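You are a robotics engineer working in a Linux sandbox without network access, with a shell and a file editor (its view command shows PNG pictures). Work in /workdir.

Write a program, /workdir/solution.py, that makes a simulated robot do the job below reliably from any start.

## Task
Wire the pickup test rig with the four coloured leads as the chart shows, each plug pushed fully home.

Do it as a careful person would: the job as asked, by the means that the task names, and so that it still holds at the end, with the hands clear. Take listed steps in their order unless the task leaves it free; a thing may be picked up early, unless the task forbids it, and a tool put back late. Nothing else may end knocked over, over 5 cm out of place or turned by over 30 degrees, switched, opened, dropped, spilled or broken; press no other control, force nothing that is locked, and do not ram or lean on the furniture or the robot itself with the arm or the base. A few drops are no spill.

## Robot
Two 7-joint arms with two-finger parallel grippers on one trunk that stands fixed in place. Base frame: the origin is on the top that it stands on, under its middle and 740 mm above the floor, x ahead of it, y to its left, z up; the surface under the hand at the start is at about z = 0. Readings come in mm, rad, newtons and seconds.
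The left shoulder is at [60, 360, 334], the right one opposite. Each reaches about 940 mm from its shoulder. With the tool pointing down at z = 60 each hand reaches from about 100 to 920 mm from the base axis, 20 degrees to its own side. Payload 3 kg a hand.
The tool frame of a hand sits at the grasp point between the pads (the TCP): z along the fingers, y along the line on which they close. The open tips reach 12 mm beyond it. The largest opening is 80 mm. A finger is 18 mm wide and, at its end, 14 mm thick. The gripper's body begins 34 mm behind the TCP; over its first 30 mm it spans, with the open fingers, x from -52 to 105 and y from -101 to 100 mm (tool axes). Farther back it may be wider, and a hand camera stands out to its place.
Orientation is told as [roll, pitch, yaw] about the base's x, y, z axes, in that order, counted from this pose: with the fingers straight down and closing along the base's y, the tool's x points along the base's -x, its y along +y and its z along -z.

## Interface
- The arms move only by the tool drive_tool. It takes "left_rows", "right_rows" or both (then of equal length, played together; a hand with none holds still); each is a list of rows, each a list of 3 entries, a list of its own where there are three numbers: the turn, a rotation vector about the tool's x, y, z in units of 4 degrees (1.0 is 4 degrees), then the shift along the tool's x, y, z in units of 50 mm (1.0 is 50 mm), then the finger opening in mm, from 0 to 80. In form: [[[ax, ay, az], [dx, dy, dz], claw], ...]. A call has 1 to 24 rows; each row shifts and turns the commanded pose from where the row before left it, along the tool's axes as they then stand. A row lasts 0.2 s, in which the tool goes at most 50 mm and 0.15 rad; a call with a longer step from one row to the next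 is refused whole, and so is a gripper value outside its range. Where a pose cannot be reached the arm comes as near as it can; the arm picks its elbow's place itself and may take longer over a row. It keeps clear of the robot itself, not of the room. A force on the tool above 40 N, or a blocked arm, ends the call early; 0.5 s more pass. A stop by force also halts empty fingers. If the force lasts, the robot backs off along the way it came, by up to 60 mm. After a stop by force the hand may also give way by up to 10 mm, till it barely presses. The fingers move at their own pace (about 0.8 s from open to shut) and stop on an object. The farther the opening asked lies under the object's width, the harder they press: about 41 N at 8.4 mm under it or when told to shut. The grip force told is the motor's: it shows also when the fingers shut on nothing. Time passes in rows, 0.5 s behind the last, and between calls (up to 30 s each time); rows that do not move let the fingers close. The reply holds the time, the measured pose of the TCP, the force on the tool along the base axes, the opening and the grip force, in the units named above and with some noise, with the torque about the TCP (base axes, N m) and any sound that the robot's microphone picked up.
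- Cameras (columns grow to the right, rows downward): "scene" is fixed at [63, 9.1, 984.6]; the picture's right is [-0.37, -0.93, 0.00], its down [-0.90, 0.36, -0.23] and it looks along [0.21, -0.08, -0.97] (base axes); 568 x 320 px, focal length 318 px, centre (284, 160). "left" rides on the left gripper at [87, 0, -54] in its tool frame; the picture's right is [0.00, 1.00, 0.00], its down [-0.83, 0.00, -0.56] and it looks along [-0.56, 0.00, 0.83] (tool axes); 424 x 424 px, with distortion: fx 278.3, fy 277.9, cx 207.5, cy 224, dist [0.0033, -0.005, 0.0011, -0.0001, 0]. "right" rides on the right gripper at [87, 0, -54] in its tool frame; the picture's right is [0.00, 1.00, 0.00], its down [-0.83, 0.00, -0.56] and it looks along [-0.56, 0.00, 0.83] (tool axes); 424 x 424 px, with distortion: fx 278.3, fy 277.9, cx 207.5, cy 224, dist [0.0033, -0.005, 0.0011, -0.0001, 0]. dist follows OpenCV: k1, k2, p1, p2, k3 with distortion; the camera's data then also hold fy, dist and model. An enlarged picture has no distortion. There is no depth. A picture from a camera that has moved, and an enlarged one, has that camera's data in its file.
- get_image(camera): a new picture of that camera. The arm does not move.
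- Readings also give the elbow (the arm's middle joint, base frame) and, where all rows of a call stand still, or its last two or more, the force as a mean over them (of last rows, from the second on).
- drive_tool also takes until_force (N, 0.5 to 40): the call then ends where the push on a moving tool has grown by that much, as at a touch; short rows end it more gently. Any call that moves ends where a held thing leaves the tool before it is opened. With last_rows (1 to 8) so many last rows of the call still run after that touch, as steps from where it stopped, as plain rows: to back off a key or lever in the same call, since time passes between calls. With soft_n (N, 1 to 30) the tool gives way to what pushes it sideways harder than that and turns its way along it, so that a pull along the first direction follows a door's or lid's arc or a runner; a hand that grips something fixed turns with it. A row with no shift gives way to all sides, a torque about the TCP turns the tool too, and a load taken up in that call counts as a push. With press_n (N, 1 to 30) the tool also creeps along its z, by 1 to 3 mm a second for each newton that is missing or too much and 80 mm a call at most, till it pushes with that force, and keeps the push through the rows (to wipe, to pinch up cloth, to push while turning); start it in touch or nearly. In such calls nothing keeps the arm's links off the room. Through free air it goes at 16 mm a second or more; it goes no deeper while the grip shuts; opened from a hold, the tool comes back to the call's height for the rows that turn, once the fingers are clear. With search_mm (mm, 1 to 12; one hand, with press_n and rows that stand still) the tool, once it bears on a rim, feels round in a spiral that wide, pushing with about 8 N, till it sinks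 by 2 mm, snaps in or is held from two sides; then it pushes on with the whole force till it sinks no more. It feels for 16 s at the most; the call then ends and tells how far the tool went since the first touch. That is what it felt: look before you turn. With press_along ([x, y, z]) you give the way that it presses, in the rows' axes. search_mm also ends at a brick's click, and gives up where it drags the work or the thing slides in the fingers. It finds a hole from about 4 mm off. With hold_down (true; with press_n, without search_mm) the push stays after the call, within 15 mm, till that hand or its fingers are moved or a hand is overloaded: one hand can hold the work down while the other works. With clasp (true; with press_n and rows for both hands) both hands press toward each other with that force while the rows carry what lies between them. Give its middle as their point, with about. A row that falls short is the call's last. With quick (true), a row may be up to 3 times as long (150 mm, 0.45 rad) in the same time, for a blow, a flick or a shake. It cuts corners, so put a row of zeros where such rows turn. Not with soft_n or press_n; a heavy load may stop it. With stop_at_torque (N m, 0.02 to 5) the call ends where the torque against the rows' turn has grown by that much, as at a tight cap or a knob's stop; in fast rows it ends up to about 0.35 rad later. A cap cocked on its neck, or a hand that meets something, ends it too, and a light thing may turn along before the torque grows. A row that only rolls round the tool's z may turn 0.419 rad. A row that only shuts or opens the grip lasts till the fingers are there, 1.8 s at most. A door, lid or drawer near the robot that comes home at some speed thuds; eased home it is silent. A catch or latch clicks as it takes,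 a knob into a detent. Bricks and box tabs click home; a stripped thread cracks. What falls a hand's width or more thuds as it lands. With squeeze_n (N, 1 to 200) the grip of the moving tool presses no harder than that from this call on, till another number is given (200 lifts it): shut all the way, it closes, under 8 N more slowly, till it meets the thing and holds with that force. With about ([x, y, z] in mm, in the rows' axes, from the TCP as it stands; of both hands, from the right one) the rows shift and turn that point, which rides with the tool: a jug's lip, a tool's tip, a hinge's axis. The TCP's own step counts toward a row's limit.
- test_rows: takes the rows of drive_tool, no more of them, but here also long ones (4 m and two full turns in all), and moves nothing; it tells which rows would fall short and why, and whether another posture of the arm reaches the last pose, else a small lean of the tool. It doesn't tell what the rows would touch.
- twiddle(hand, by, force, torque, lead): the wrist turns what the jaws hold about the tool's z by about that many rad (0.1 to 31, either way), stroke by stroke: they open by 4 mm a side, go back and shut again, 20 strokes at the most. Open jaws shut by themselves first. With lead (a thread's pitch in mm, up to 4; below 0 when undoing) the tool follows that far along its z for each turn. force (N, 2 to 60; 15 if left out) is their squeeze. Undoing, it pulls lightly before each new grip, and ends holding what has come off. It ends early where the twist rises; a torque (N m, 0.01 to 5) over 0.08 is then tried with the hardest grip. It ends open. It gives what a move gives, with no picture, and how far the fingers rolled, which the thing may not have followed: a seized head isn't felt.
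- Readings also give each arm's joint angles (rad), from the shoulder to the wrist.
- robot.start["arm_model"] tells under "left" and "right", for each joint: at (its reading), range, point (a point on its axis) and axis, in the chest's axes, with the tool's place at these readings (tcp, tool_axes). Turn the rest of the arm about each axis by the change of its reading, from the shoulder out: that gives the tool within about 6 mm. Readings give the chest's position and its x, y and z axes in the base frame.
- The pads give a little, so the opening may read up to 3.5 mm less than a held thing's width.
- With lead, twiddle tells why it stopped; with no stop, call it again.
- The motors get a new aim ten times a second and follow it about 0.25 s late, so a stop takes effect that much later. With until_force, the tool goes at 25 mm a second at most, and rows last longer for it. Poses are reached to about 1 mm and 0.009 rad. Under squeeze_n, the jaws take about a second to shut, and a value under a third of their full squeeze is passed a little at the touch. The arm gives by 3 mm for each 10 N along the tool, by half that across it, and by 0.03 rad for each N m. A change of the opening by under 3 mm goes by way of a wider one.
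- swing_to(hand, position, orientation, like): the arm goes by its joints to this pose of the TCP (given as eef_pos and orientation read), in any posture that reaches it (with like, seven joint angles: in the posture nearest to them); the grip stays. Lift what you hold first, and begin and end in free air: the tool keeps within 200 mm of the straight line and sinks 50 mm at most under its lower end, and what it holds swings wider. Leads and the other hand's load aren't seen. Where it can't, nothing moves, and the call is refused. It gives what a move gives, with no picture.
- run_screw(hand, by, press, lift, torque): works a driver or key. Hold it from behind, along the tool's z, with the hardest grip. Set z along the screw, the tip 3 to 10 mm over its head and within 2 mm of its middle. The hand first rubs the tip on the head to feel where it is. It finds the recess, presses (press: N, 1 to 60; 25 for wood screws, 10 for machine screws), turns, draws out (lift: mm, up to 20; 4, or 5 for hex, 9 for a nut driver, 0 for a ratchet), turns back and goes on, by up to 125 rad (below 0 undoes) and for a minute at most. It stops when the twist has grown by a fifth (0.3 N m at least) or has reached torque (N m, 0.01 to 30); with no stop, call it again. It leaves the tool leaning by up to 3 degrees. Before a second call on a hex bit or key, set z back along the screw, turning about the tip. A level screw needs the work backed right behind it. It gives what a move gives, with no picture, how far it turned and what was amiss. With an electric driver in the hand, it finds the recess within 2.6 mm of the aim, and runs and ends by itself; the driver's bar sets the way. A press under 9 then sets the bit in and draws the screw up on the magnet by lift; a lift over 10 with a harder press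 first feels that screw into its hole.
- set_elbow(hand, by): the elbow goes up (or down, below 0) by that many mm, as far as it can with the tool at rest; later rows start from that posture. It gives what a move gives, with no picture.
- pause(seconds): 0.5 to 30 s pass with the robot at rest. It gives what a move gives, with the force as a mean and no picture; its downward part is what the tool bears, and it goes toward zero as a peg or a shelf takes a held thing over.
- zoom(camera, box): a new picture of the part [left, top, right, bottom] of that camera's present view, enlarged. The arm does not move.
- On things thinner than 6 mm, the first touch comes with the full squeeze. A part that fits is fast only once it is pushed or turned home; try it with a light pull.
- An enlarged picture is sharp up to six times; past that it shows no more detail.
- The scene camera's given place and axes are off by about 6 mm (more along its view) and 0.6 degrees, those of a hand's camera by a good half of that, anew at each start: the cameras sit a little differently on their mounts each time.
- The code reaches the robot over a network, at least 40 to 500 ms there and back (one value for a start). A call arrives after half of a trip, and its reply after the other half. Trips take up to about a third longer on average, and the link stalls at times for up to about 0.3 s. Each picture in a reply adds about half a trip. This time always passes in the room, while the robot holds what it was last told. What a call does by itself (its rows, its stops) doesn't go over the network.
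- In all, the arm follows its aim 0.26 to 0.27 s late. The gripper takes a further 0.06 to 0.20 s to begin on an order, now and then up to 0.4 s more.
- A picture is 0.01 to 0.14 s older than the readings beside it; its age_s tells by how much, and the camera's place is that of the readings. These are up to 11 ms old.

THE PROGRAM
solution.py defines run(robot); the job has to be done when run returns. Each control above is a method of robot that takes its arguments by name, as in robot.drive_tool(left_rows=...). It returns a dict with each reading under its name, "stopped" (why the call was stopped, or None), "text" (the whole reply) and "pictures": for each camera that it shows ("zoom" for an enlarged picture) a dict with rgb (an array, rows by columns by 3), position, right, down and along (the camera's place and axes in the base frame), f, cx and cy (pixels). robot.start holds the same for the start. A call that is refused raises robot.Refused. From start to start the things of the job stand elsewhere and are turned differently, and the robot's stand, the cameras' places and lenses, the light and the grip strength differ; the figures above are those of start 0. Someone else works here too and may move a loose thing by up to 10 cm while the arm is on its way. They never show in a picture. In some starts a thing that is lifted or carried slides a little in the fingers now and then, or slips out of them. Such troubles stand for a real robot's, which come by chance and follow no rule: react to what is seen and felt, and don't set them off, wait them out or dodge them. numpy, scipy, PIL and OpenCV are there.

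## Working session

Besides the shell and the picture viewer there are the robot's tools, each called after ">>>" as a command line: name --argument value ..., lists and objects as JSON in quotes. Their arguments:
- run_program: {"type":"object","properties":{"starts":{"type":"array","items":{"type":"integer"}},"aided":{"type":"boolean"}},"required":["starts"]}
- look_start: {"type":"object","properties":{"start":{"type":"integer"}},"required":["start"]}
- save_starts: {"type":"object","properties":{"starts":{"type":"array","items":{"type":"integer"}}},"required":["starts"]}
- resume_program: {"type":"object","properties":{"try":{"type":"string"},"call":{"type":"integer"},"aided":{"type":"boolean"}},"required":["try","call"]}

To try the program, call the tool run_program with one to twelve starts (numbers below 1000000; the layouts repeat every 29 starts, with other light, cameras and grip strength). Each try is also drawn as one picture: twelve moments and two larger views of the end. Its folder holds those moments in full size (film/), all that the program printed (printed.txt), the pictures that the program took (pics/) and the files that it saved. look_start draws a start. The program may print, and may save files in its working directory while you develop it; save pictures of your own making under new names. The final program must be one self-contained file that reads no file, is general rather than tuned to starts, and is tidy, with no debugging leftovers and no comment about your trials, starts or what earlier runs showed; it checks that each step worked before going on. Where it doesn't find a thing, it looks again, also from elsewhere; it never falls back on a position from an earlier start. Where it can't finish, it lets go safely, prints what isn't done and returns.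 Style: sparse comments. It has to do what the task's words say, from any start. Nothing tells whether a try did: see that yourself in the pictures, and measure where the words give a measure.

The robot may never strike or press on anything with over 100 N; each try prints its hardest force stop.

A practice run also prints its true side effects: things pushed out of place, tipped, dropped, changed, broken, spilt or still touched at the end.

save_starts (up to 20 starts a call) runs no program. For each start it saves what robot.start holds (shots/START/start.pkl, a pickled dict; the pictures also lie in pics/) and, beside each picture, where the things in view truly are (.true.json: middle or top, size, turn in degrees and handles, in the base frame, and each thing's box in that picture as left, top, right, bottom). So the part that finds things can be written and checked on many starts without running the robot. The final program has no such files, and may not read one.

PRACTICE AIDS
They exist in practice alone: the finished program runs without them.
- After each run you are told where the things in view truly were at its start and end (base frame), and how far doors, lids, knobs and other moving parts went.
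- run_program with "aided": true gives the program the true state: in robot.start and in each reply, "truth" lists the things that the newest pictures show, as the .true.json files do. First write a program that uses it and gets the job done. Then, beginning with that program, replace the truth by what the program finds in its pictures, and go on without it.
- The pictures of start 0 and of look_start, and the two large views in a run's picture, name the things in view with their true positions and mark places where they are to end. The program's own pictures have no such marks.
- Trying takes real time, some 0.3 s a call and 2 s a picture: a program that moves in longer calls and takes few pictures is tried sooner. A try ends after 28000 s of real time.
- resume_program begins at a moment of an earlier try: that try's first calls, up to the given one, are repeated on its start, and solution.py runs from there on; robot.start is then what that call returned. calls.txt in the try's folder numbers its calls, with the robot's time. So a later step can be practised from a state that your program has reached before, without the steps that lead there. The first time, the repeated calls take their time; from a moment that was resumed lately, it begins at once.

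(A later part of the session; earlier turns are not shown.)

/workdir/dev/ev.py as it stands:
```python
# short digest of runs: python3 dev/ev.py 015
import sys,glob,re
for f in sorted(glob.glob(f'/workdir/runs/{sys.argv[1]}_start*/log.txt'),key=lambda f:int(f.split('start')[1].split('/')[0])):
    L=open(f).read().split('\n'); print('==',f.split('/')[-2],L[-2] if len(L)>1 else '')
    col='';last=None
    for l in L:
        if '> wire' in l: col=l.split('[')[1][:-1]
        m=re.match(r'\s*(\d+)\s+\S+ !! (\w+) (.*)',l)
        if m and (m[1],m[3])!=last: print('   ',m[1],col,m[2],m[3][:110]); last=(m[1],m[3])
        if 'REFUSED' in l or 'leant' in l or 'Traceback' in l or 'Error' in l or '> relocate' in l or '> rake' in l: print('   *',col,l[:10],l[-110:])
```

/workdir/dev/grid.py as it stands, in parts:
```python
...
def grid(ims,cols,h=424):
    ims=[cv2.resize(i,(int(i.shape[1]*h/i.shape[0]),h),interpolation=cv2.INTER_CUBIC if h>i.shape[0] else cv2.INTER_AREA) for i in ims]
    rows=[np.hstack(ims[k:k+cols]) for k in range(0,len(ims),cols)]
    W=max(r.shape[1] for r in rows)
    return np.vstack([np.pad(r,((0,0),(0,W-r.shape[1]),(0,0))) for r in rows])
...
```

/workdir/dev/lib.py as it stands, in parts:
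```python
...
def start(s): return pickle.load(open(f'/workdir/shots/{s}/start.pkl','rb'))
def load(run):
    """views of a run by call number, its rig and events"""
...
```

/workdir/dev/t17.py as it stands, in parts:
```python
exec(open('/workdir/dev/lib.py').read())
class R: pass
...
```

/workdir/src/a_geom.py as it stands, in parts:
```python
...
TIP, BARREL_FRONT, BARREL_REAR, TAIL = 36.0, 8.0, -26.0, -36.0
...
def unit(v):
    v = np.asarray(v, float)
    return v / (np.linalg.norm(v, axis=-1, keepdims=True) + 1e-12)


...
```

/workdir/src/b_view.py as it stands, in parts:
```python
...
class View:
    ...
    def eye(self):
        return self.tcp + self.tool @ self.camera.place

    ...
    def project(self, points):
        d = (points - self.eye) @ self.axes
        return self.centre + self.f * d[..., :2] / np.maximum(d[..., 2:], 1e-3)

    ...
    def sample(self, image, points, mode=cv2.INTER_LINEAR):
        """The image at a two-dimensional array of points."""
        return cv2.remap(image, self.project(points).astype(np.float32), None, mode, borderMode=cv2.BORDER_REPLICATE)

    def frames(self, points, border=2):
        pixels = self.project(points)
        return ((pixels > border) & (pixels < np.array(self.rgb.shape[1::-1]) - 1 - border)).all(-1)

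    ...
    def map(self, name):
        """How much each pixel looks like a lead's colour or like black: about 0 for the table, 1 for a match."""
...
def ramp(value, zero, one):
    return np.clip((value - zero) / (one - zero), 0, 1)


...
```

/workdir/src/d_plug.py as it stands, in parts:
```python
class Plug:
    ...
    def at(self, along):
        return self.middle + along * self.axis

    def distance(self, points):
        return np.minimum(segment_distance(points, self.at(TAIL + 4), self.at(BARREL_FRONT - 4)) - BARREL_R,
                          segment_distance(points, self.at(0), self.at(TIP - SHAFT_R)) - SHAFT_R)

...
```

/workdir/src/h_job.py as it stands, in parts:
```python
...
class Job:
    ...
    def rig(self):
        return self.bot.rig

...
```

```bash
cd /workdir; python3 dev/ev.py 020; grep -h "vs truth" runs/020_*/log.txt | cut -c17-; grep -h -E "press_n" runs/020_start{1,13}/log.txt | sed -E 's/q \[[^]]*\]//' | cut -c1-200 | head -30
```

```text
== 020_start0 278 387.7 real 882
    68 white wire no white plug can be gripped
    72 white wire no white plug can be gripped
   * yellow 116 165.6  116 165.6 > relocate [left <yellow [9.  0.  6.1] [ 1.    -0.     0.002] 0.86> [ 409.5 -150.9   87. ]]
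   * yellow 133 189.6  133 189.6 > relocate [left <yellow [9.5 0.  6.8] [1. 0. 0.] 0.88> [ 409.5 -150.9   87. ]]
    178 blue wire no blue plug can be gripped
    184 blue wire no blue plug can be gripped
   * red 228 324.8  228 324.8 > relocate [left <red [-9.   0.   5.9] [-1.     0.    -0.002] 0.85> [410.5 150.1  87. ]]
   * red 255 361.9  REFUSED swing_to [ 420. -330.  500.] [ 0.1 -0.6  0.   2.2  0.   1.5 -1.8] it found no way there; nothing moved
    272 white wire no white plug can be gripped
    278 blue wire no blue plug can be gripped
== 020_start1 324 478.9 real 1107
   * white  74 105.7   74 105.7 > relocate [left <white [9.1 0.  5.6] [ 1.  0. -0.] 0.91> [ 409.6 -290.    87. ]]
    85 white wire no white plug can be gripped
    89 white wire no white plug can be gripped
   * red 275 403.8  REFUSED swing_to [312.4 -25.8 219.2] [ 0.6  0.2  0.1  2.2  0.8  1.5 -1.4] it found no way there; nothing moved
   * red 280 412.8  orearm leant on something, up to 92 N stopped (right hand): the arm was blocked (forearm on something outside)
    280 red hand_over the right hand was stopped: stopped (right hand): the arm was blocked (forearm on something outside); the comm
   * red 281 417.1  -0.4 -0.8 -0.6] g 30.4 q [ 0.  -0.6  0.   2.2  0.   1.5 -1.9] the right forearm leant on something, up to 13 N
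    290 red wire no red plug was found
    324 red wire no red plug was found
== 020_start3 158 242.1 real 487
    136 yellow pick there is no room for the fingers
   * yellow 154 237.1  REFUSED swing_to [311.7 -28.3 220.3] [ 0.6  0.3  0.1  2.   0.7  1.6 -1.1] it found no way there; nothing moved
    158 yellow hand_over the right arm has no free way
   * yellow Traceback  Traceback (most recent call last):
== 020_start7  10  19.7 real 22
    10  survey the left arm cannot reach [335.  26. 145.]
   *  Traceback  Traceback (most recent call last):
== 020_start8 289 458.9 real 1002
    80 white wire no white plug can be gripped
    84 white wire no white plug can be gripped
    289 white wire no white plug can be gripped
== 020_start13 361 566.6 real 1263
    144 yellow pick the fingers came down on something
    152 yellow wire no yellow plug can be gripped
    203 blue hand_over the right hand fell short
   * red 289 477.0  289 477.0 > relocate [right <red [ 8.9 -0.   6. ] [ 1. -0.  0.] 0.89> [409.4 150.2  87. ]]
   * red 306 502.7  306 502.7 > relocate [right <red [ 9.3 -0.   6. ] [ 1.    -0.     0.004] 0.89> [409.4 150.2  87. ]]
   * red 323 528.8  323 528.8 > relocate [right <red [8.  0.  5.3] [ 1.    -0.    -0.002] 0.89> [409.4 150.2  87. ]]
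   * red 340 554.5  340 554.5 > relocate [right <red [9.3 0.  5.9] [1.    0.    0.002] 0.89> [409.4 150.2  87. ]]
    351 red wire no red plug can be gripped
    355 red wire no red plug can be gripped
    361 yellow wire no yellow plug can be gripped
vs truth [0.8 0.2 0.7] true tilt 0
vs truth [ 0.6 -0.1  1.1] true tilt 0
vs truth [ 0.3 -0.5  1.7] true tilt 1
vs truth [0.2 0.3 1.5] true tilt 1
vs truth [0.4 0.5 1.1] true tilt 0
vs truth [-0.2 -0.1 -0.8] true tilt 1
vs truth [-0.2  0.4  1.2] true tilt 0
vs truth [-0.5  0.3  1.9] true tilt 1
vs truth [0.5 0.2 1.6] true tilt 0
vs truth [0.2 0.5 2. ] true tilt 0
vs truth [-1.1 -0.   3. ] true tilt 1
vs truth [-0.1  0.3  1.5] true tilt 0
vs truth [0.4 0.1 2.4] true tilt 2
vs truth [-0.1 -0.2 -2.9] true tilt 1
vs truth [-0.7 -0.4  1.1] true tilt 0
vs truth [ 0.1 -0.   0.6] true tilt 1
vs truth [ 0.1 -0.4  2.1] true tilt 5
vs truth [ 0.3 -0.1  1.8] true tilt 0
vs truth [0.3 0.1 1.3] true tilt 0
vs truth [ 0.4 -0.1  0.2] true tilt 0
vs truth [ 0.8 -0.5  2.5] true tilt 1
vs truth [ 0.5 -0.4  1.1] true tilt 0
vs truth [-0.1  0.4  1.3] true tilt 1
vs truth [0.4 0.4 0.8] true tilt 0
vs truth [1.  0.4 0.4] true tilt 0
vs truth [0.2 0.3 1.6] true tilt 0
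vs truth [-0.3  0.2  1.7] true tilt 0
vs truth [-0.2  0.7  1. ] true tilt 1
 59  83.9      . r 14 {'press_n': 18, 'soft_n': 1} [ 410.4 -290.    68. ] F [-0.5 -1.6 14.6] g 13.3  heard: snap
118 167.2      . l 14 {'press_n': 18, 'soft_n': 1} [410.   90.   69.9] F [-1.5 -1.8 18.2] g 12.8  heard: snap
150 218.3      . l 14 {'press_n': 18, 'soft_n': 1} [ 410.4 -150.8   70.3] F [ 0.8 -0.5 18.6] g 13.1  heard: snap
184 268.3      . r 14 {'press_n': 18, 'soft_n': 1} [410.4  30.4  70.9] F [ 0.2  1.1 16.3] g 12.7  heard: snap
220 319.9      . r 14 {'press_n': 18, 'soft_n': 1} [410.9 -67.   71.1] F [-2.3 -0.7 18.1] g 13.1  heard: snap
254 373.9      . r 14 {'press_n': 18, 'soft_n': 1} [410.3 150.1  71.4] F [-1.7  0.4 18.6] g 13.0  heard: snap
317 470.3      . r 14 {'press_n': 18, 'soft_n': 1} [ 410.8 -192.7   70.2] F [ 1.4 -1.5 15.9] g 13.1  heard: snap
 59  95.7      . r 14 {'press_n': 18, 'soft_n': 1} [ 410.2 -289.5   71.4] F [-0.1 -0.9 19.4] g 13.0  heard: snap
 92 153.6      . r 14 {'press_n': 18, 'soft_n': 1} [ 410.5 -193.1   65.8] F [-0.7 -0.1 15.5] g 13.2  heard: snap
126 206.2      . l 14 {'press_n': 18, 'soft_n': 1} [ 409.7 -150.7   69.7] F [-0.1 -0.5 18.3] g 12.9  heard: snap
181 288.9      . r 14 {'press_n': 18, 'soft_n': 1} [409.9  30.1  69.5] F [-0.1  1.1 17.5] g 13.3  heard: snap
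239 390.9      . r 10 {'press_n': 16, 'search_mm': 7} [409.6 -66.9  82. ] F [1.1 0.3 0.2] g 13.1  the right tool went since the first touch: [0.1, 0.1, -20.1] stopped in row 10 (right hand): it sank a
240 394.4      . r 14 {'press_n': 18, 'soft_n': 1} [410.  -66.5  72.4] F [-0.1 -0.8 18.1] g 13.1  heard: snap
274 454.2      . l 14 {'press_n': 18, 'soft_n': 1} [410.1 150.3  70. ] F [-1.3 -2.  16.9] g 13.5  heard: snap
```

```bash
cd /workdir
awk '$1>=272 && $1<=283' runs/020_start1/log.txt | cut -c1-330; echo; awk '$1>=150 && $1<=159' runs/020_start3/log.txt | cut -c1-250; echo;  awk '$1>=198 && $1<=206' runs/020_start13/log.txt | cut -c1-250
```

```text
272 399.7      . r 0 swing err [ 0.7 -0.5 -0.4] [280.5 -50.5 209.6] F [-0.5 -0.7 -0.5] g 5.0 q [ 1.1 -0.2  0.   2.7 -0.7  0.9  1.1]
273 401.9      . l 0 swing err [-0.1 -0.7  0.1] [367.2  -5.7 257.4] F [-0.2  0.2 -0.5] g 29.7 q [ 0.5  0.2  0.   2.1  0.7  1.6 -1.3]
274 402.9      . l 1  [367.2  -5.4 257.3] F [ 0.  -0.5 -0.2] g 37.9 q [ 0.5  0.2  0.   2.1  0.7  1.6 -1.3]
275 403.8      . l 0 swing err [-0.3 -0.6 -0. ] [335.7 -17.5 235.5] F [ 0.  -0.6 -0.4] g 37.9 q [ 0.6  0.2  0.1  2.2  0.8  1.5 -1.4]
275 403.8      . REFUSED swing_to [312.4 -25.8 219.2] [ 0.6  0.2  0.1  2.2  0.8  1.5 -1.4] it found no way there; nothing moved
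276 404.8      . l 2  [313.5 -26.  219.2] F [3.  0.2 0.7] g 37.5 q [ 0.6  0.2  0.1  2.2  0.8  1.4 -1.4]
277 406.0      . l 1  [312.5 -26.4 219.4] F [-0.2  0.1  0.8] g 13.3 q [ 0.6  0.2  0.1  2.2  0.8  1.4 -1.4]
278 407.2      . r 1  [280.1 -50.2 209.5] F [ 0.1 -0.2  0.8] g 30.4 q [ 1.1 -0.2  0.   2.7 -0.7  0.9  1.1]
279 408.2      . r 0 swing err [-0.1  0.1  0. ] [252.2 -32.7 259.8] F [0.1 0.5 0.8] g 30.4 q [ 1.2 -0.3  0.1  2.6 -0.6  1.1  1. ]
280 412.8      . r 0 swing err [ -3.   35.7 -43.5] [ 314.  -369.3  335.2] F [ 0.  -0.3  0.2] g 30.4 q [-0.8  0.8  1.5  2.8 -1.2  2.9  0.7] the right forearm leant on something, up to 92 N stopped (right hand): the arm was blocked (forearm on something outside)
280 412.8 !! hand_over the right hand was stopped: stopped (right hand): the arm was blocked (forearm on something outside); the commanded pose is now the measured one
280 412.8 !! wire the right hand was stopped: stopped (right hand): the arm was blocked (forearm on something outside); the commanded pose is now the measured one
280 412.8 > recover []
281 417.1      . r 0 swing err [-0.1  0.   0. ] [ 419.9 -330.   500. ] F [-0.4 -0.8 -0.6] g 30.4 q [ 0.  -0.6  0.   2.2  0.   1.5 -1.9] the right forearm leant on something, up to 13 N
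281 417.1 > lay_down [left]
282 417.9      . l 1  [311.9 -26.5 229.5] F [ 0.7 -1.1 -0.9] g 13.3 q [ 0.6  0.2  0.1  2.2  0.8  1.4 -1.4]
283 421.8      . l 0 swing err [ 0.3 -0.1 -0.3] [300.1 -10.1 119.7] F [-0.2  1.1 -0.2] g 13.3 q [ 0.9  0.2  0.1  2.4  0.   0.8 -3. ]

150 227.8      . r 4  [372.1  28.2 125.1] F [ 0.5 -0.7 -0.2] g 5.3 q [ 0.6  0.2  0.3  2.5 -0.5  0.4 -1.8]
150 227.8 > hand_over [right <yellow [-22.1   0.    3. ] [ 0.984 -0.     0.177] 0.73> 73.8 [ 409.7 -150.9   87. ]]
151 232.6      . r 0 swing err [0.1 0.1 0.3] [279.8 -49.9 210.3] F [-0.1  0.6 -0.1] g 5.3 q [ 1.  -0.3  0.1  2.8 -0.6  0.6  0.9]
152 235.0      . l 0 swing err [ 0.  -0.5 -0.5] [371.4 -15.7 254. ] F [ 0.3 -0.2  0.1] g 20.5 q [ 0.5  0.4  0.1  1.9  0.7  1.7 -1.1]
153 236.1      . l 1  [371.4 -15.5 254.3] F [-0.3  0.2 -0.5] g 38.5 q [ 0.5  0.4  0.1  1.9  0.7  1.7 -1.1]
154 237.1      . l 0 swing err [-0.3 -0.2 -0.5] [337.  -22.9 234.4] F [-0.1  0.9  0.7] g 38.5 q [ 0.6  0.3  0.1  2.   0.7  1.6 -1.1]
154 237.1      . REFUSED swing_to [311.7 -28.3 220.3] [ 0.6  0.3  0.1  2.   0.7  1.6 -1.1] it found no way there; nothing moved
155 238.3      . l 2  [313.8 -26.9 219.7] F [2.1 0.4 0.9] g 38.0 q [ 0.6  0.3  0.1  2.1  0.7  1.6 -1.1]
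156 239.6      . l 1  [312.8 -27.4 219.6] F [0.3 0.2 0.3] g 13.4 q [ 0.6  0.3  0.1  2.1  0.7  1.6 -1.1]
157 240.8      . r 1  [279.8 -49.5 209.8] F [0.6 0.5 0.5] g 30.4 q [ 1.  -0.3  0.1  2.8 -0.6  0.6  0.9]
158 242.1      . r 0 swing err [-0.2 -0.3  0.2] [258.6 -44.7 266. ] F [-0.2  0.4  0.5] g 30.4 q [ 1.  -0.5  0.1  2.8 -0.4  0.8  0.9]
158 242.1 !! hand_over the right arm has no free way
158 242.1 !! wire the right arm has no free way
158 242.1 > recover []
158 242.1 !! recover the right arm has no free way
158 242.1 real 487

198 316.0      . l 4  [ 237.8 -106.1  123. ] F [ 0.2 -0.3  0.5] g 5.2 q [ 1.2  0.2 -0.   2.4  0.   0.5  0.6]
198 316.0 > hand_over [left <blue [-24.    0.    6.2] [1.    0.    0.002] 0.91> -95.8 [409.4  30.2  87. ]]
199 317.8      . l 0 swing err [ 0.4 -0.3 -0.2] [279.9 -50.3 209.8] F [ 1.8 -1.1 -2. ] g 5.2 q [ 1.  -0.1  0.1  2.5 -0.6  0.7  1. ]
200 320.3      . r 0 swing err [ 0.2  0.4 -0.1] [380.8 -84.3 237.6] F [ 0.3 -0.1 -0.8] g 20.4 q [ 0.3  0.4  0.1  2.   0.6  1.9 -1.3]
201 321.7      . r 1  [380.9 -84.6 237.7] F [-0.8  1.4 -0.5] g 38.2 q [ 0.3  0.4  0.1  2.   0.6  1.9 -1.3]
202 322.8      . r 0 swing err [ 0.1 -0.  -0.2] [343.6 -77.8 224.3] F [-0.6 -1.1 -0.2] g 38.2 q [ 0.4  0.3  0.1  2.1  0.6  1.8 -1.3]
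203 323.9      . r 0 swing err [ 9.2 -1.7  0.7] [324.9 -74.3 215.2] F [19.9 -2.1 -1.3] g 39.8 q [ 0.4  0.3  0.1  2.2  0.6  1.7 -1.3]
203 323.9 !! hand_over the right hand fell short
203 323.9 !! wire the right hand fell short
203 323.9 > recover []
204 326.4      . r 0 swing err [-0.3 -0.1 -0.2] [ 419.7 -330.1  499.8] F [-0.3 -0.1  0.6] g 38.3 q [ 0.  -0.6  0.   2.2  0.   1.5 -1.9]
204 326.4 > lay_down [left]
205 327.3      . l 1  [279.3 -51.2 218.7] F [ 1.3 -1.9 -1.7] g 4.9 q [ 1.  -0.1  0.1  2.5 -0.5  0.7  1. ]
206 332.2      . l 0 swing err [ 0.1 -0.3  0. ] [299.6 -90.3 120. ] F [ 0.8 -0.5 -0.2] g 4.9 q [ 1.   0.3  0.1  2.4 -0.   0.5 -1.2]
```

```bash
cd /workdir && cat > solution.py <<'E'
def run(robot):
    for c in ('left','right'): robot.get_image(camera=c)
    print(robot.start['right_force'], robot.start['left_force'])
E
sed -n 200,205p runs/020_start13/calls.txt
```

```text
200 320.3 s swing_to
201 321.7 s drive_tool
202 322.8 s swing_to
203 323.9 s swing_to
204 326.4 s swing_to
205 327.3 s drive_tool
```

>>> resume_program --try "runs/020_start13" --call 203

```text
start 13: the program ran to its end; ended at 319 s after 2 calls; force stops 0; side effects: none; picture: runs/021_start13/film.png
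truly, at the start (base frame, mm): red patch lead middle [159.0, 150.0, 3.0]; red jack plug middle [197.0, 18.0, 7.0], turned -148.0 degrees; red jack plug middle [233.0, 35.0, 7.0], turned 2.0 degrees; yellow patch lead middle [302.0, 142.0, 3.0]; yellow jack plug middle [314.0, 6.0, 7.0], turned -160.0 degrees; yellow jack plug middle [353.0, 15.0, 7.0], turned -153.0 degrees; blue patch lead middle [212.0, -248.0, 4.0]; blue jack plug middle [201.0, -109.0, 7.0], turned 177.0 degrees; blue jack plug middle [239.0, -117.0, 7.0], turned 177.0 degrees; white patch lead middle [243.0, -233.0, 6.0]; white jack plug middle [272.0, -110.0, 8.0], turned 161.0 degrees; white jack plug middle [306.0, -107.0, 7.0], turned 153.0 degrees; wiring chart middle [613.0, 6.0, 133.0], turned -88.0 degrees
truly, at the end (base frame, mm): red patch lead middle [159.0, 150.0, 3.0]; red jack plug middle [197.0, 18.0, 7.0], turned -148.0 degrees; red jack plug middle [233.0, 35.0, 7.0], turned 2.0 degrees; yellow patch lead middle [351.0, -192.0, 39.0]; yellow jack plug middle [410.0, -151.0, 51.0], turned -95.0 degrees; yellow jack plug middle [369.0, -41.0, 7.0], turned -14.0 degrees; blue patch lead middle [266.0, -238.0, 4.0]; blue jack plug middle [201.0, -110.0, 7.0], turned 9.0 degrees; blue jack plug middle [243.0, -113.0, 7.0], turned 31.0 degrees; white patch lead middle [318.0, -280.0, 42.0]; white jack plug middle [278.0, -112.0, 7.0], turned -171.0 degrees; white jack plug middle [410.0, -290.0, 51.0], turned -97.0 degrees; wiring chart middle [613.0, 6.0, 133.0], turned -88.0 degrees
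[0.4, -0.6, -1.3] [-0.8, -0.1, 0.5]
```

```bash
cd /workdir && cat > dev/t18.py <<'E'
exec(open('/workdir/dev/lib.py').read())
ims=[]
for a in sys.argv[2:]:
    run,n=a.split(':'); V,rig,E=load(f'{sys.argv[1]}_start{run}'); n=int(n)
    k=max(k for k in V if k<=n); im=V[k].rgb[...,::-1].copy(); cv2.putText(im,f'{run}:{k} {V[k].meta["tag"]}',(5,20),0,0.7,(0,255,0),2); ims.append(im)
cv2.imwrite('v/t.png',grid(ims,4,330))
E
grep -E "plan |< find|truth \[\(" runs/020_start0/log.txt | awk '$1==68||$1==178||$1==106||$1==123||$1==218' | cut -c1-200;  grep -E "plan |< find|truth \[\(" runs/020_start8/log.txt | awk '$1==80||$1==67' | cut -c1-200; grep -E "plan |< find|truth \[\(" runs/020_start13/log.txt | awk '$1>=130&&$1<=153||$1>=280' | cut -c1-200
python3 dev/t18.py 020 0:67 0:68 0:175 0:178 1:85 1:287 3:136 8:80 13:143 13:152 13:281 13:351
```

```text
 68  93.3 < find [[[<white [ 283.4 -229.4    7. ] [-0.384  0.923  0.   ] 0.86> [v67 v68]]] [v65 v66]]
 68  93.3       truth [([284.0, -231.0, 7.0], 90), ([410.0, -290.0, 51.0], 0)]
 68  93.3    plan <white [ 283.4 -229.4    7. ] [-0.384  0.923  0.   ] 0.86> None 0.4s
 68  93.3    plan <white [ 283.4 -229.4    7. ] [-0.384  0.923  0.   ] 0.86> None 0.9s
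178 250.7 < find [[[<blue [ 220.9 -243.     2.7] [-0.827  0.561 -0.024] 0.92> [v177 v178]] [<blue [ 251.7 -224.2    2.9] [-0.692  0.721 -0.029] 0.91> [v175 v176]]] [v173 v174]]
178 250.7       truth [([222.0, -243.0, 7.0], 90), ([253.0, -224.0, 7.0], 90)]
178 250.7    plan <blue [ 220.9 -243.     2.7] [-0.827  0.561 -0.024] 0.92> None 0.3s
178 250.7    plan <blue [ 251.7 -224.2    2.9] [-0.692  0.721 -0.029] 0.91> None 0.3s
178 250.7    plan <blue [ 220.9 -243.     2.7] [-0.827  0.561 -0.024] 0.92> None 0.7s
178 250.7    plan <blue [ 251.7 -224.2    2.9] [-0.692  0.721 -0.029] 0.91> None 0.7s
 80 106.8 < find [[[<white [ 352.3 -213.6    7. ] [-0.155  0.988  0.   ] 0.82> [v79 v80]]] [v71 v72]]
 80 106.8       truth [([410.0, -290.0, 51.0], 0), ([354.0, -214.0, 7.0], 90)]
 80 106.8    plan <white [ 352.3 -213.6    7. ] [-0.155  0.988  0.   ] 0.82> None 0.3s
 80 106.8    plan <white [ 352.3 -213.6    7. ] [-0.155  0.988  0.   ] 0.82> None 1.0s
137 215.9 < find [[[<yellow [ 409.2 -151.8   63. ] [-0.012  0.132  0.991] 0.79> [v136 v137]]] [v132 v133]]
137 215.9       truth [([410.0, -151.0, 51.0], 0), ([368.0, -43.0, 7.0], 90)]
137 215.9    plan <yellow [ 409.2 -151.8   63. ] [-0.012  0.132  0.991] 0.79> <G right [ 410.4 -150.7   88.2] (24, 20.0, array([-15.9,  59.4, -74.4]), 12.5)> 0.2s
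139 224.3    plan <yellow [ 408.7 -150.1   64.3] [0.073 0.048 0.996] 0.67> <G right [ 409.  -151.2   89.6] (24, 20.0, array([   0. ,   63. , -122.5]), 9.7)> 0.7s
152 239.2 < find [[[<yellow [ 409.4 -151.6   62.6] [0.004 0.16  0.987] 0.82> [v151 v152]]] [v147 v148]]
152 239.2       truth [([410.0, -151.0, 51.0], 0), ([368.0, -43.0, 7.0], 90)]
152 239.2    plan <yellow [ 409.4 -151.6   62.6] [0.004 0.16  0.987] 0.82> None 0.2s
152 239.2    plan <yellow [ 409.4 -151.6   62.6] [0.004 0.16  0.987] 0.82> None 0.5s
283 463.5 < find [[[<red [245.1  38.9   2.7] [-0.609 -0.791 -0.057] 0.88> [v282 v283]]] [v280 v281]]
283 463.5       truth [([410.0, 150.0, 51.0], 0), ([246.0, 39.0, 7.0], 90)]
283 463.5    plan <red [245.1  38.9   2.7] [-0.609 -0.791 -0.057] 0.88> None 0.3s
283 463.5    plan <red [245.1  38.9   2.7] [-0.609 -0.791 -0.057] 0.88> <G right [257.3  54.7  12.8] (-20, 26.0, array([-0. , -0. , 52.4]), 1.8)> 0.1s
285 470.1    plan <red [245.7  38.3   7. ] [-0.614 -0.789  0.   ] 0.89> <G right [251.2  45.4  12.8] (-9, 26.0, array([ 0. ,  0. , 52.1]), 0.9)> 0.0s
300 489.3 < find [[[<red [285.3  40.1   1.6] [-0.529 -0.846 -0.072] 0.88> [v299 v300]]] [v297 v298]]
300 489.3       truth [([410.0, 150.0, 51.0], 0), ([287.0, 39.0, 7.0], 90)]
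300 489.3    plan <red [285.3  40.1   1.6] [-0.529 -0.846 -0.072] 0.88> None 0.3s
300 489.3    plan <red [285.3  40.1   1.6] [-0.529 -0.846 -0.072] 0.88> <G right [295.9  57.   12.8] (-20, 26.0, array([-0., -0., 58.]), 4.4)> 0.4s
302 496.2    plan <red [286.1  38.5   7. ] [-0.526 -0.851  0.   ] 0.89> <G right [290.8  46.1  12.8] (-9, 26.0, array([ 0. ,  0. , 58.3]), 0.9)> 0.1s
317 514.9 < find [[[<red [244.7  39.9   2. ] [-0.543 -0.836 -0.078] 0.88> [v316 v317]]] [v314 v315]]
317 514.9       truth [([410.0, 150.0, 51.0], 0), ([246.0, 38.0, 7.0], 90)]
317 514.9    plan <red [244.7  39.9   2. ] [-0.543 -0.836 -0.078] 0.88> None 0.3s
317 514.9    plan <red [244.7  39.9   2. ] [-0.543 -0.836 -0.078] 0.88> <G right [255.6  56.6  12.8] (-20, 26.0, array([-0., -0., 57.]), 2.6)> 0.1s
319 521.7    plan <red [245.1  38.1   7. ] [-0.539 -0.842  0.   ] 0.89> <G right [249.9  45.7  12.8] (-9, 26.0, array([ 0. ,  0. , 57.4]), 0.8)> 0.0s
334 540.9 < find [[[<red [285.5  41.2   1.6] [-0.541 -0.837 -0.084] 0.87> [v333 v334]]] [v331 v332]]
334 540.9       truth [([410.0, 150.0, 51.0], 0), ([287.0, 39.0, 7.0], 90)]
334 540.9    plan <red [285.5  41.2   1.6] [-0.541 -0.837 -0.084] 0.87> None 0.2s
334 540.9    plan <red [285.5  41.2   1.6] [-0.541 -0.837 -0.084] 0.87> <G right [296.3  57.9  12.8] (-20, 26.0, array([-0. , -0. , 57.1]), 3.6)> 0.2s
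336 547.5    plan <red [286.1  39.9   7. ] [-0.535 -0.845  0.   ] 0.89> <G right [290.9  47.5  12.8] (-9, 26.0, array([ 0. ,  0. , 57.7]), 0.9)> 0.0s
351 566.6 < find [[[<red [244.1  39.8   1.4] [-0.563 -0.823 -0.075] 0.87> [v350 v351]]] [v348 v349]]
351 566.6       truth [([410.0, 150.0, 51.0], 0), ([246.0, 39.0, 7.0], 90)]
351 566.6    plan <red [244.1  39.8   1.4] [-0.563 -0.823 -0.075] 0.87> None 0.2s
351 566.6    plan <red [244.1  39.8   1.4] [-0.563 -0.823 -0.075] 0.87> None 0.7s
355 566.6 < find [[[<red [244.1  39.8   1.4] [-0.56  -0.825 -0.074] 0.86> [v354 v355]]] [v352 v353]]
355 566.6       truth [([410.0, 150.0, 51.0], 0), ([246.0, 39.0, 7.0], 90)]
355 566.6    plan <red [244.1  39.8   1.4] [-0.56  -0.825 -0.074] 0.86> None 0.2s
355 566.6    plan <red [244.1  39.8   1.4] [-0.56  -0.825 -0.074] 0.86> None 0.6s
361 566.6 < find [[[<yellow [366.9 -40.7   7. ] [0.199 0.98  0.   ] 0.70> [v358 v359]]] [v356 v357]]
361 566.6       truth [([410.0, -151.0, 51.0], 0), ([368.0, -43.0, 7.0], 90)]
361 566.6    plan <yellow [366.9 -40.7   7. ] [0.199 0.98  0.   ] 0.70> None 0.2s
361 566.6    plan <yellow [366.9 -40.7   7. ] [0.199 0.98  0.   ] 0.70> None 0.7s
```

View /workdir/v/t.png

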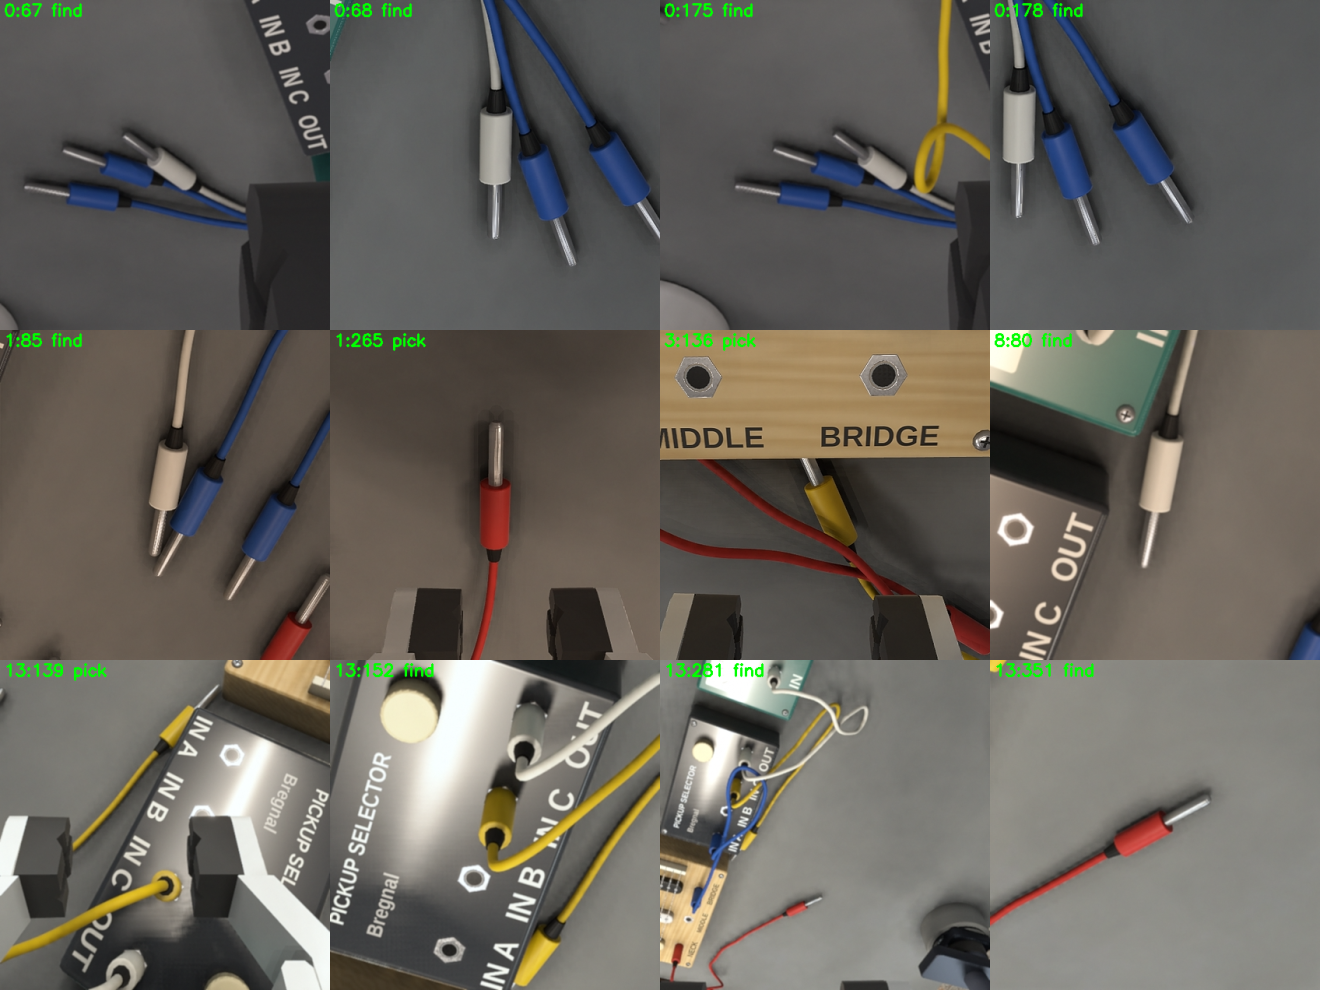

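```bash
cd /workdir
cat > src/d_trace.py <<'E'


def cable_scores(view, colour, points, tangents, rig):
    """How much a view looks like a cable at these points; where it cannot tell, a little above nothing."""
    across = unit(np.cross(tangents, points - view.eye))
    probes = points[:, None] + np.array([-5.0, -0.8, 0.8, 5])[:, None] * across[:, None]
    values = view.sample(view.map(colour), probes)
    middle = values[:, 1:3].mean(1)
    ridge = np.clip(middle - (values[:, 0] + values[:, 3]) / 2, 0, 0.7) / 0.7 * ramp(middle, 0, 0.3)
    behind_box = rig.distance(points + (view.eye - points) * ((40 - points[:, 2:]) / view.eye[2]).clip(0)) < 0
    return np.where(view.frames(points) & ~behind_box, ridge, 0.3)


def trace_cable(plug, views, rig, length):
    """Points along the cable from a plug's tail on, as far as the views bear them out."""
    random = np.random.default_rng(0)
    paths = plug.at(TAIL) + random.normal(0, 1.5, (200, 1, 3))
    tangents, gains = unit(random.normal(0, 0.15, (200, 3)) - plug.axis), np.zeros((200, 1))
    for _ in range(int(length / CABLE_STEP)):
        parent = np.repeat(np.arange(len(paths)), 16)
        bend = random.normal(0, 0.17, (len(parent), 3))
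        ahead = unit(tangents[parent] + bend)
        points = paths[parent, -1] + CABLE_STEP * ahead
        scores = np.array([cable_scores(view, plug.colour, points, ahead, rig) for view in views])
        buried = np.maximum(1 - points[:, 2], 0) + np.maximum(-rig.distance(points) - 3, 0)
        gain = (scores.mean(0) + scores.min(0)) / 2 - 0.8 * (bend ** 2).sum(1) - 0.2 * buried
        order = np.argsort(-gains[parent].sum(1) - gain)
        cells = np.column_stack([points[order] / 2, ahead[order] * 4]).round()
        keep = order[np.sort(np.unique(cells, axis=0, return_index=True)[1])[:400]]
        paths = np.concatenate([paths[parent[keep]], points[keep, None]], 1)
        tangents, gains = ahead[keep], np.column_stack([gains[parent[keep]], gain[keep]])
    return paths[0, :np.cumsum(gains[0] - 0.2).argmax() + 1]
E
sed -i 's/^BARREL_MIDDLE, BARREL_R, SHAFT_R = .*/&\nCABLE_LENGTH, CABLE_STEP = 400.0, 6.0/' src/a_geom.py
cat > dev/t19.py <<'E'
exec(open('/workdir/dev/lib.py').read())
ims=[]
for a in sys.argv[2:]:
    run,n,col=a.split(':'); V,rig,E=load(f'{sys.argv[1]}_start{run}'); n=int(n)
    ks=[k for k in V if k<=n and V[k].meta['tag'] in('find','overview') and V[k].f/V[k].camera.f<3][-2:]; views=[V[k] for k in ks]
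    k=[k for k,c in views[0].meta['seated'].items() if c==col][0]
    p=Plug(col,rig.sockets[k]*[1,1,0]+51*Z,-Z); t=time.time(); path=trace_cable(p,views,rig,450)
    print(a,len(path)*6,path[-1],[t[1] for t in views[0].meta['truth'] if t[0]==col],'%.1f'%(time.time()-t),path[::6,2].round())
    for v in views:
        im=v.rgb[...,::-1].copy()
        for x in v.project(path): cv2.circle(im,tuple(np.round(x).astype(int)),1,(0,255,0),-1)
        ims.append(im)
cv2.imwrite('v/t.png',grid(ims,4,400))
E
python3 dev/t19.py 020 0:68:white 0:110:yellow 1:85:white 8:289:white 13:361:yellow 13:283:red
```

```text
0:68:white 456 [ 451.77 -402.3   511.5 ] [[284.0, -231.0, 7.0], [410.0, -290.0, 51.0]] 3.5 [ 86. 120. 153. 187. 222. 256. 290. 323. 355. 391. 426. 460. 494.]
0:110:yellow 456 [ 434.66 -371.98  455.06] [[279.0, -57.0, 7.0], [410.0, -151.0, 51.0]] 3.1 [ 83. 114. 134. 155. 182. 213. 244. 274. 307. 340. 373. 406. 438.]
1:85:white 456 [ 453.29 -397.27  511.13] [[275.0, -144.0, 7.0], [410.0, -290.0, 51.0]] 3.1 [ 88. 118. 152. 188. 222. 255. 287. 322. 356. 391. 425. 460. 494.]
8:289:white 456 [ 449.36 -399.45  513.06] [[410.0, -290.0, 51.0], [354.0, -214.0, 7.0]] 3.7 [ 86. 117. 153. 186. 219. 255. 290. 322. 357. 392. 427. 462. 496.]
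13:361:yellow 456 [ 525.46 -468.52   11.85] [[410.0, -151.0, 51.0], [368.0, -43.0, 7.0]] 3.7 [ 90. 101.  81.  61.  39.  17.   2.   2.   2.   6.   8.  11.  12.]
13:283:red 456 [428.92 375.23 466.19] [[410.0, 150.0, 51.0], [246.0, 39.0, 7.0]] 3.3 [ 85. 118. 144. 171. 202. 234. 265. 296. 325. 353. 384. 417. 450.]
```

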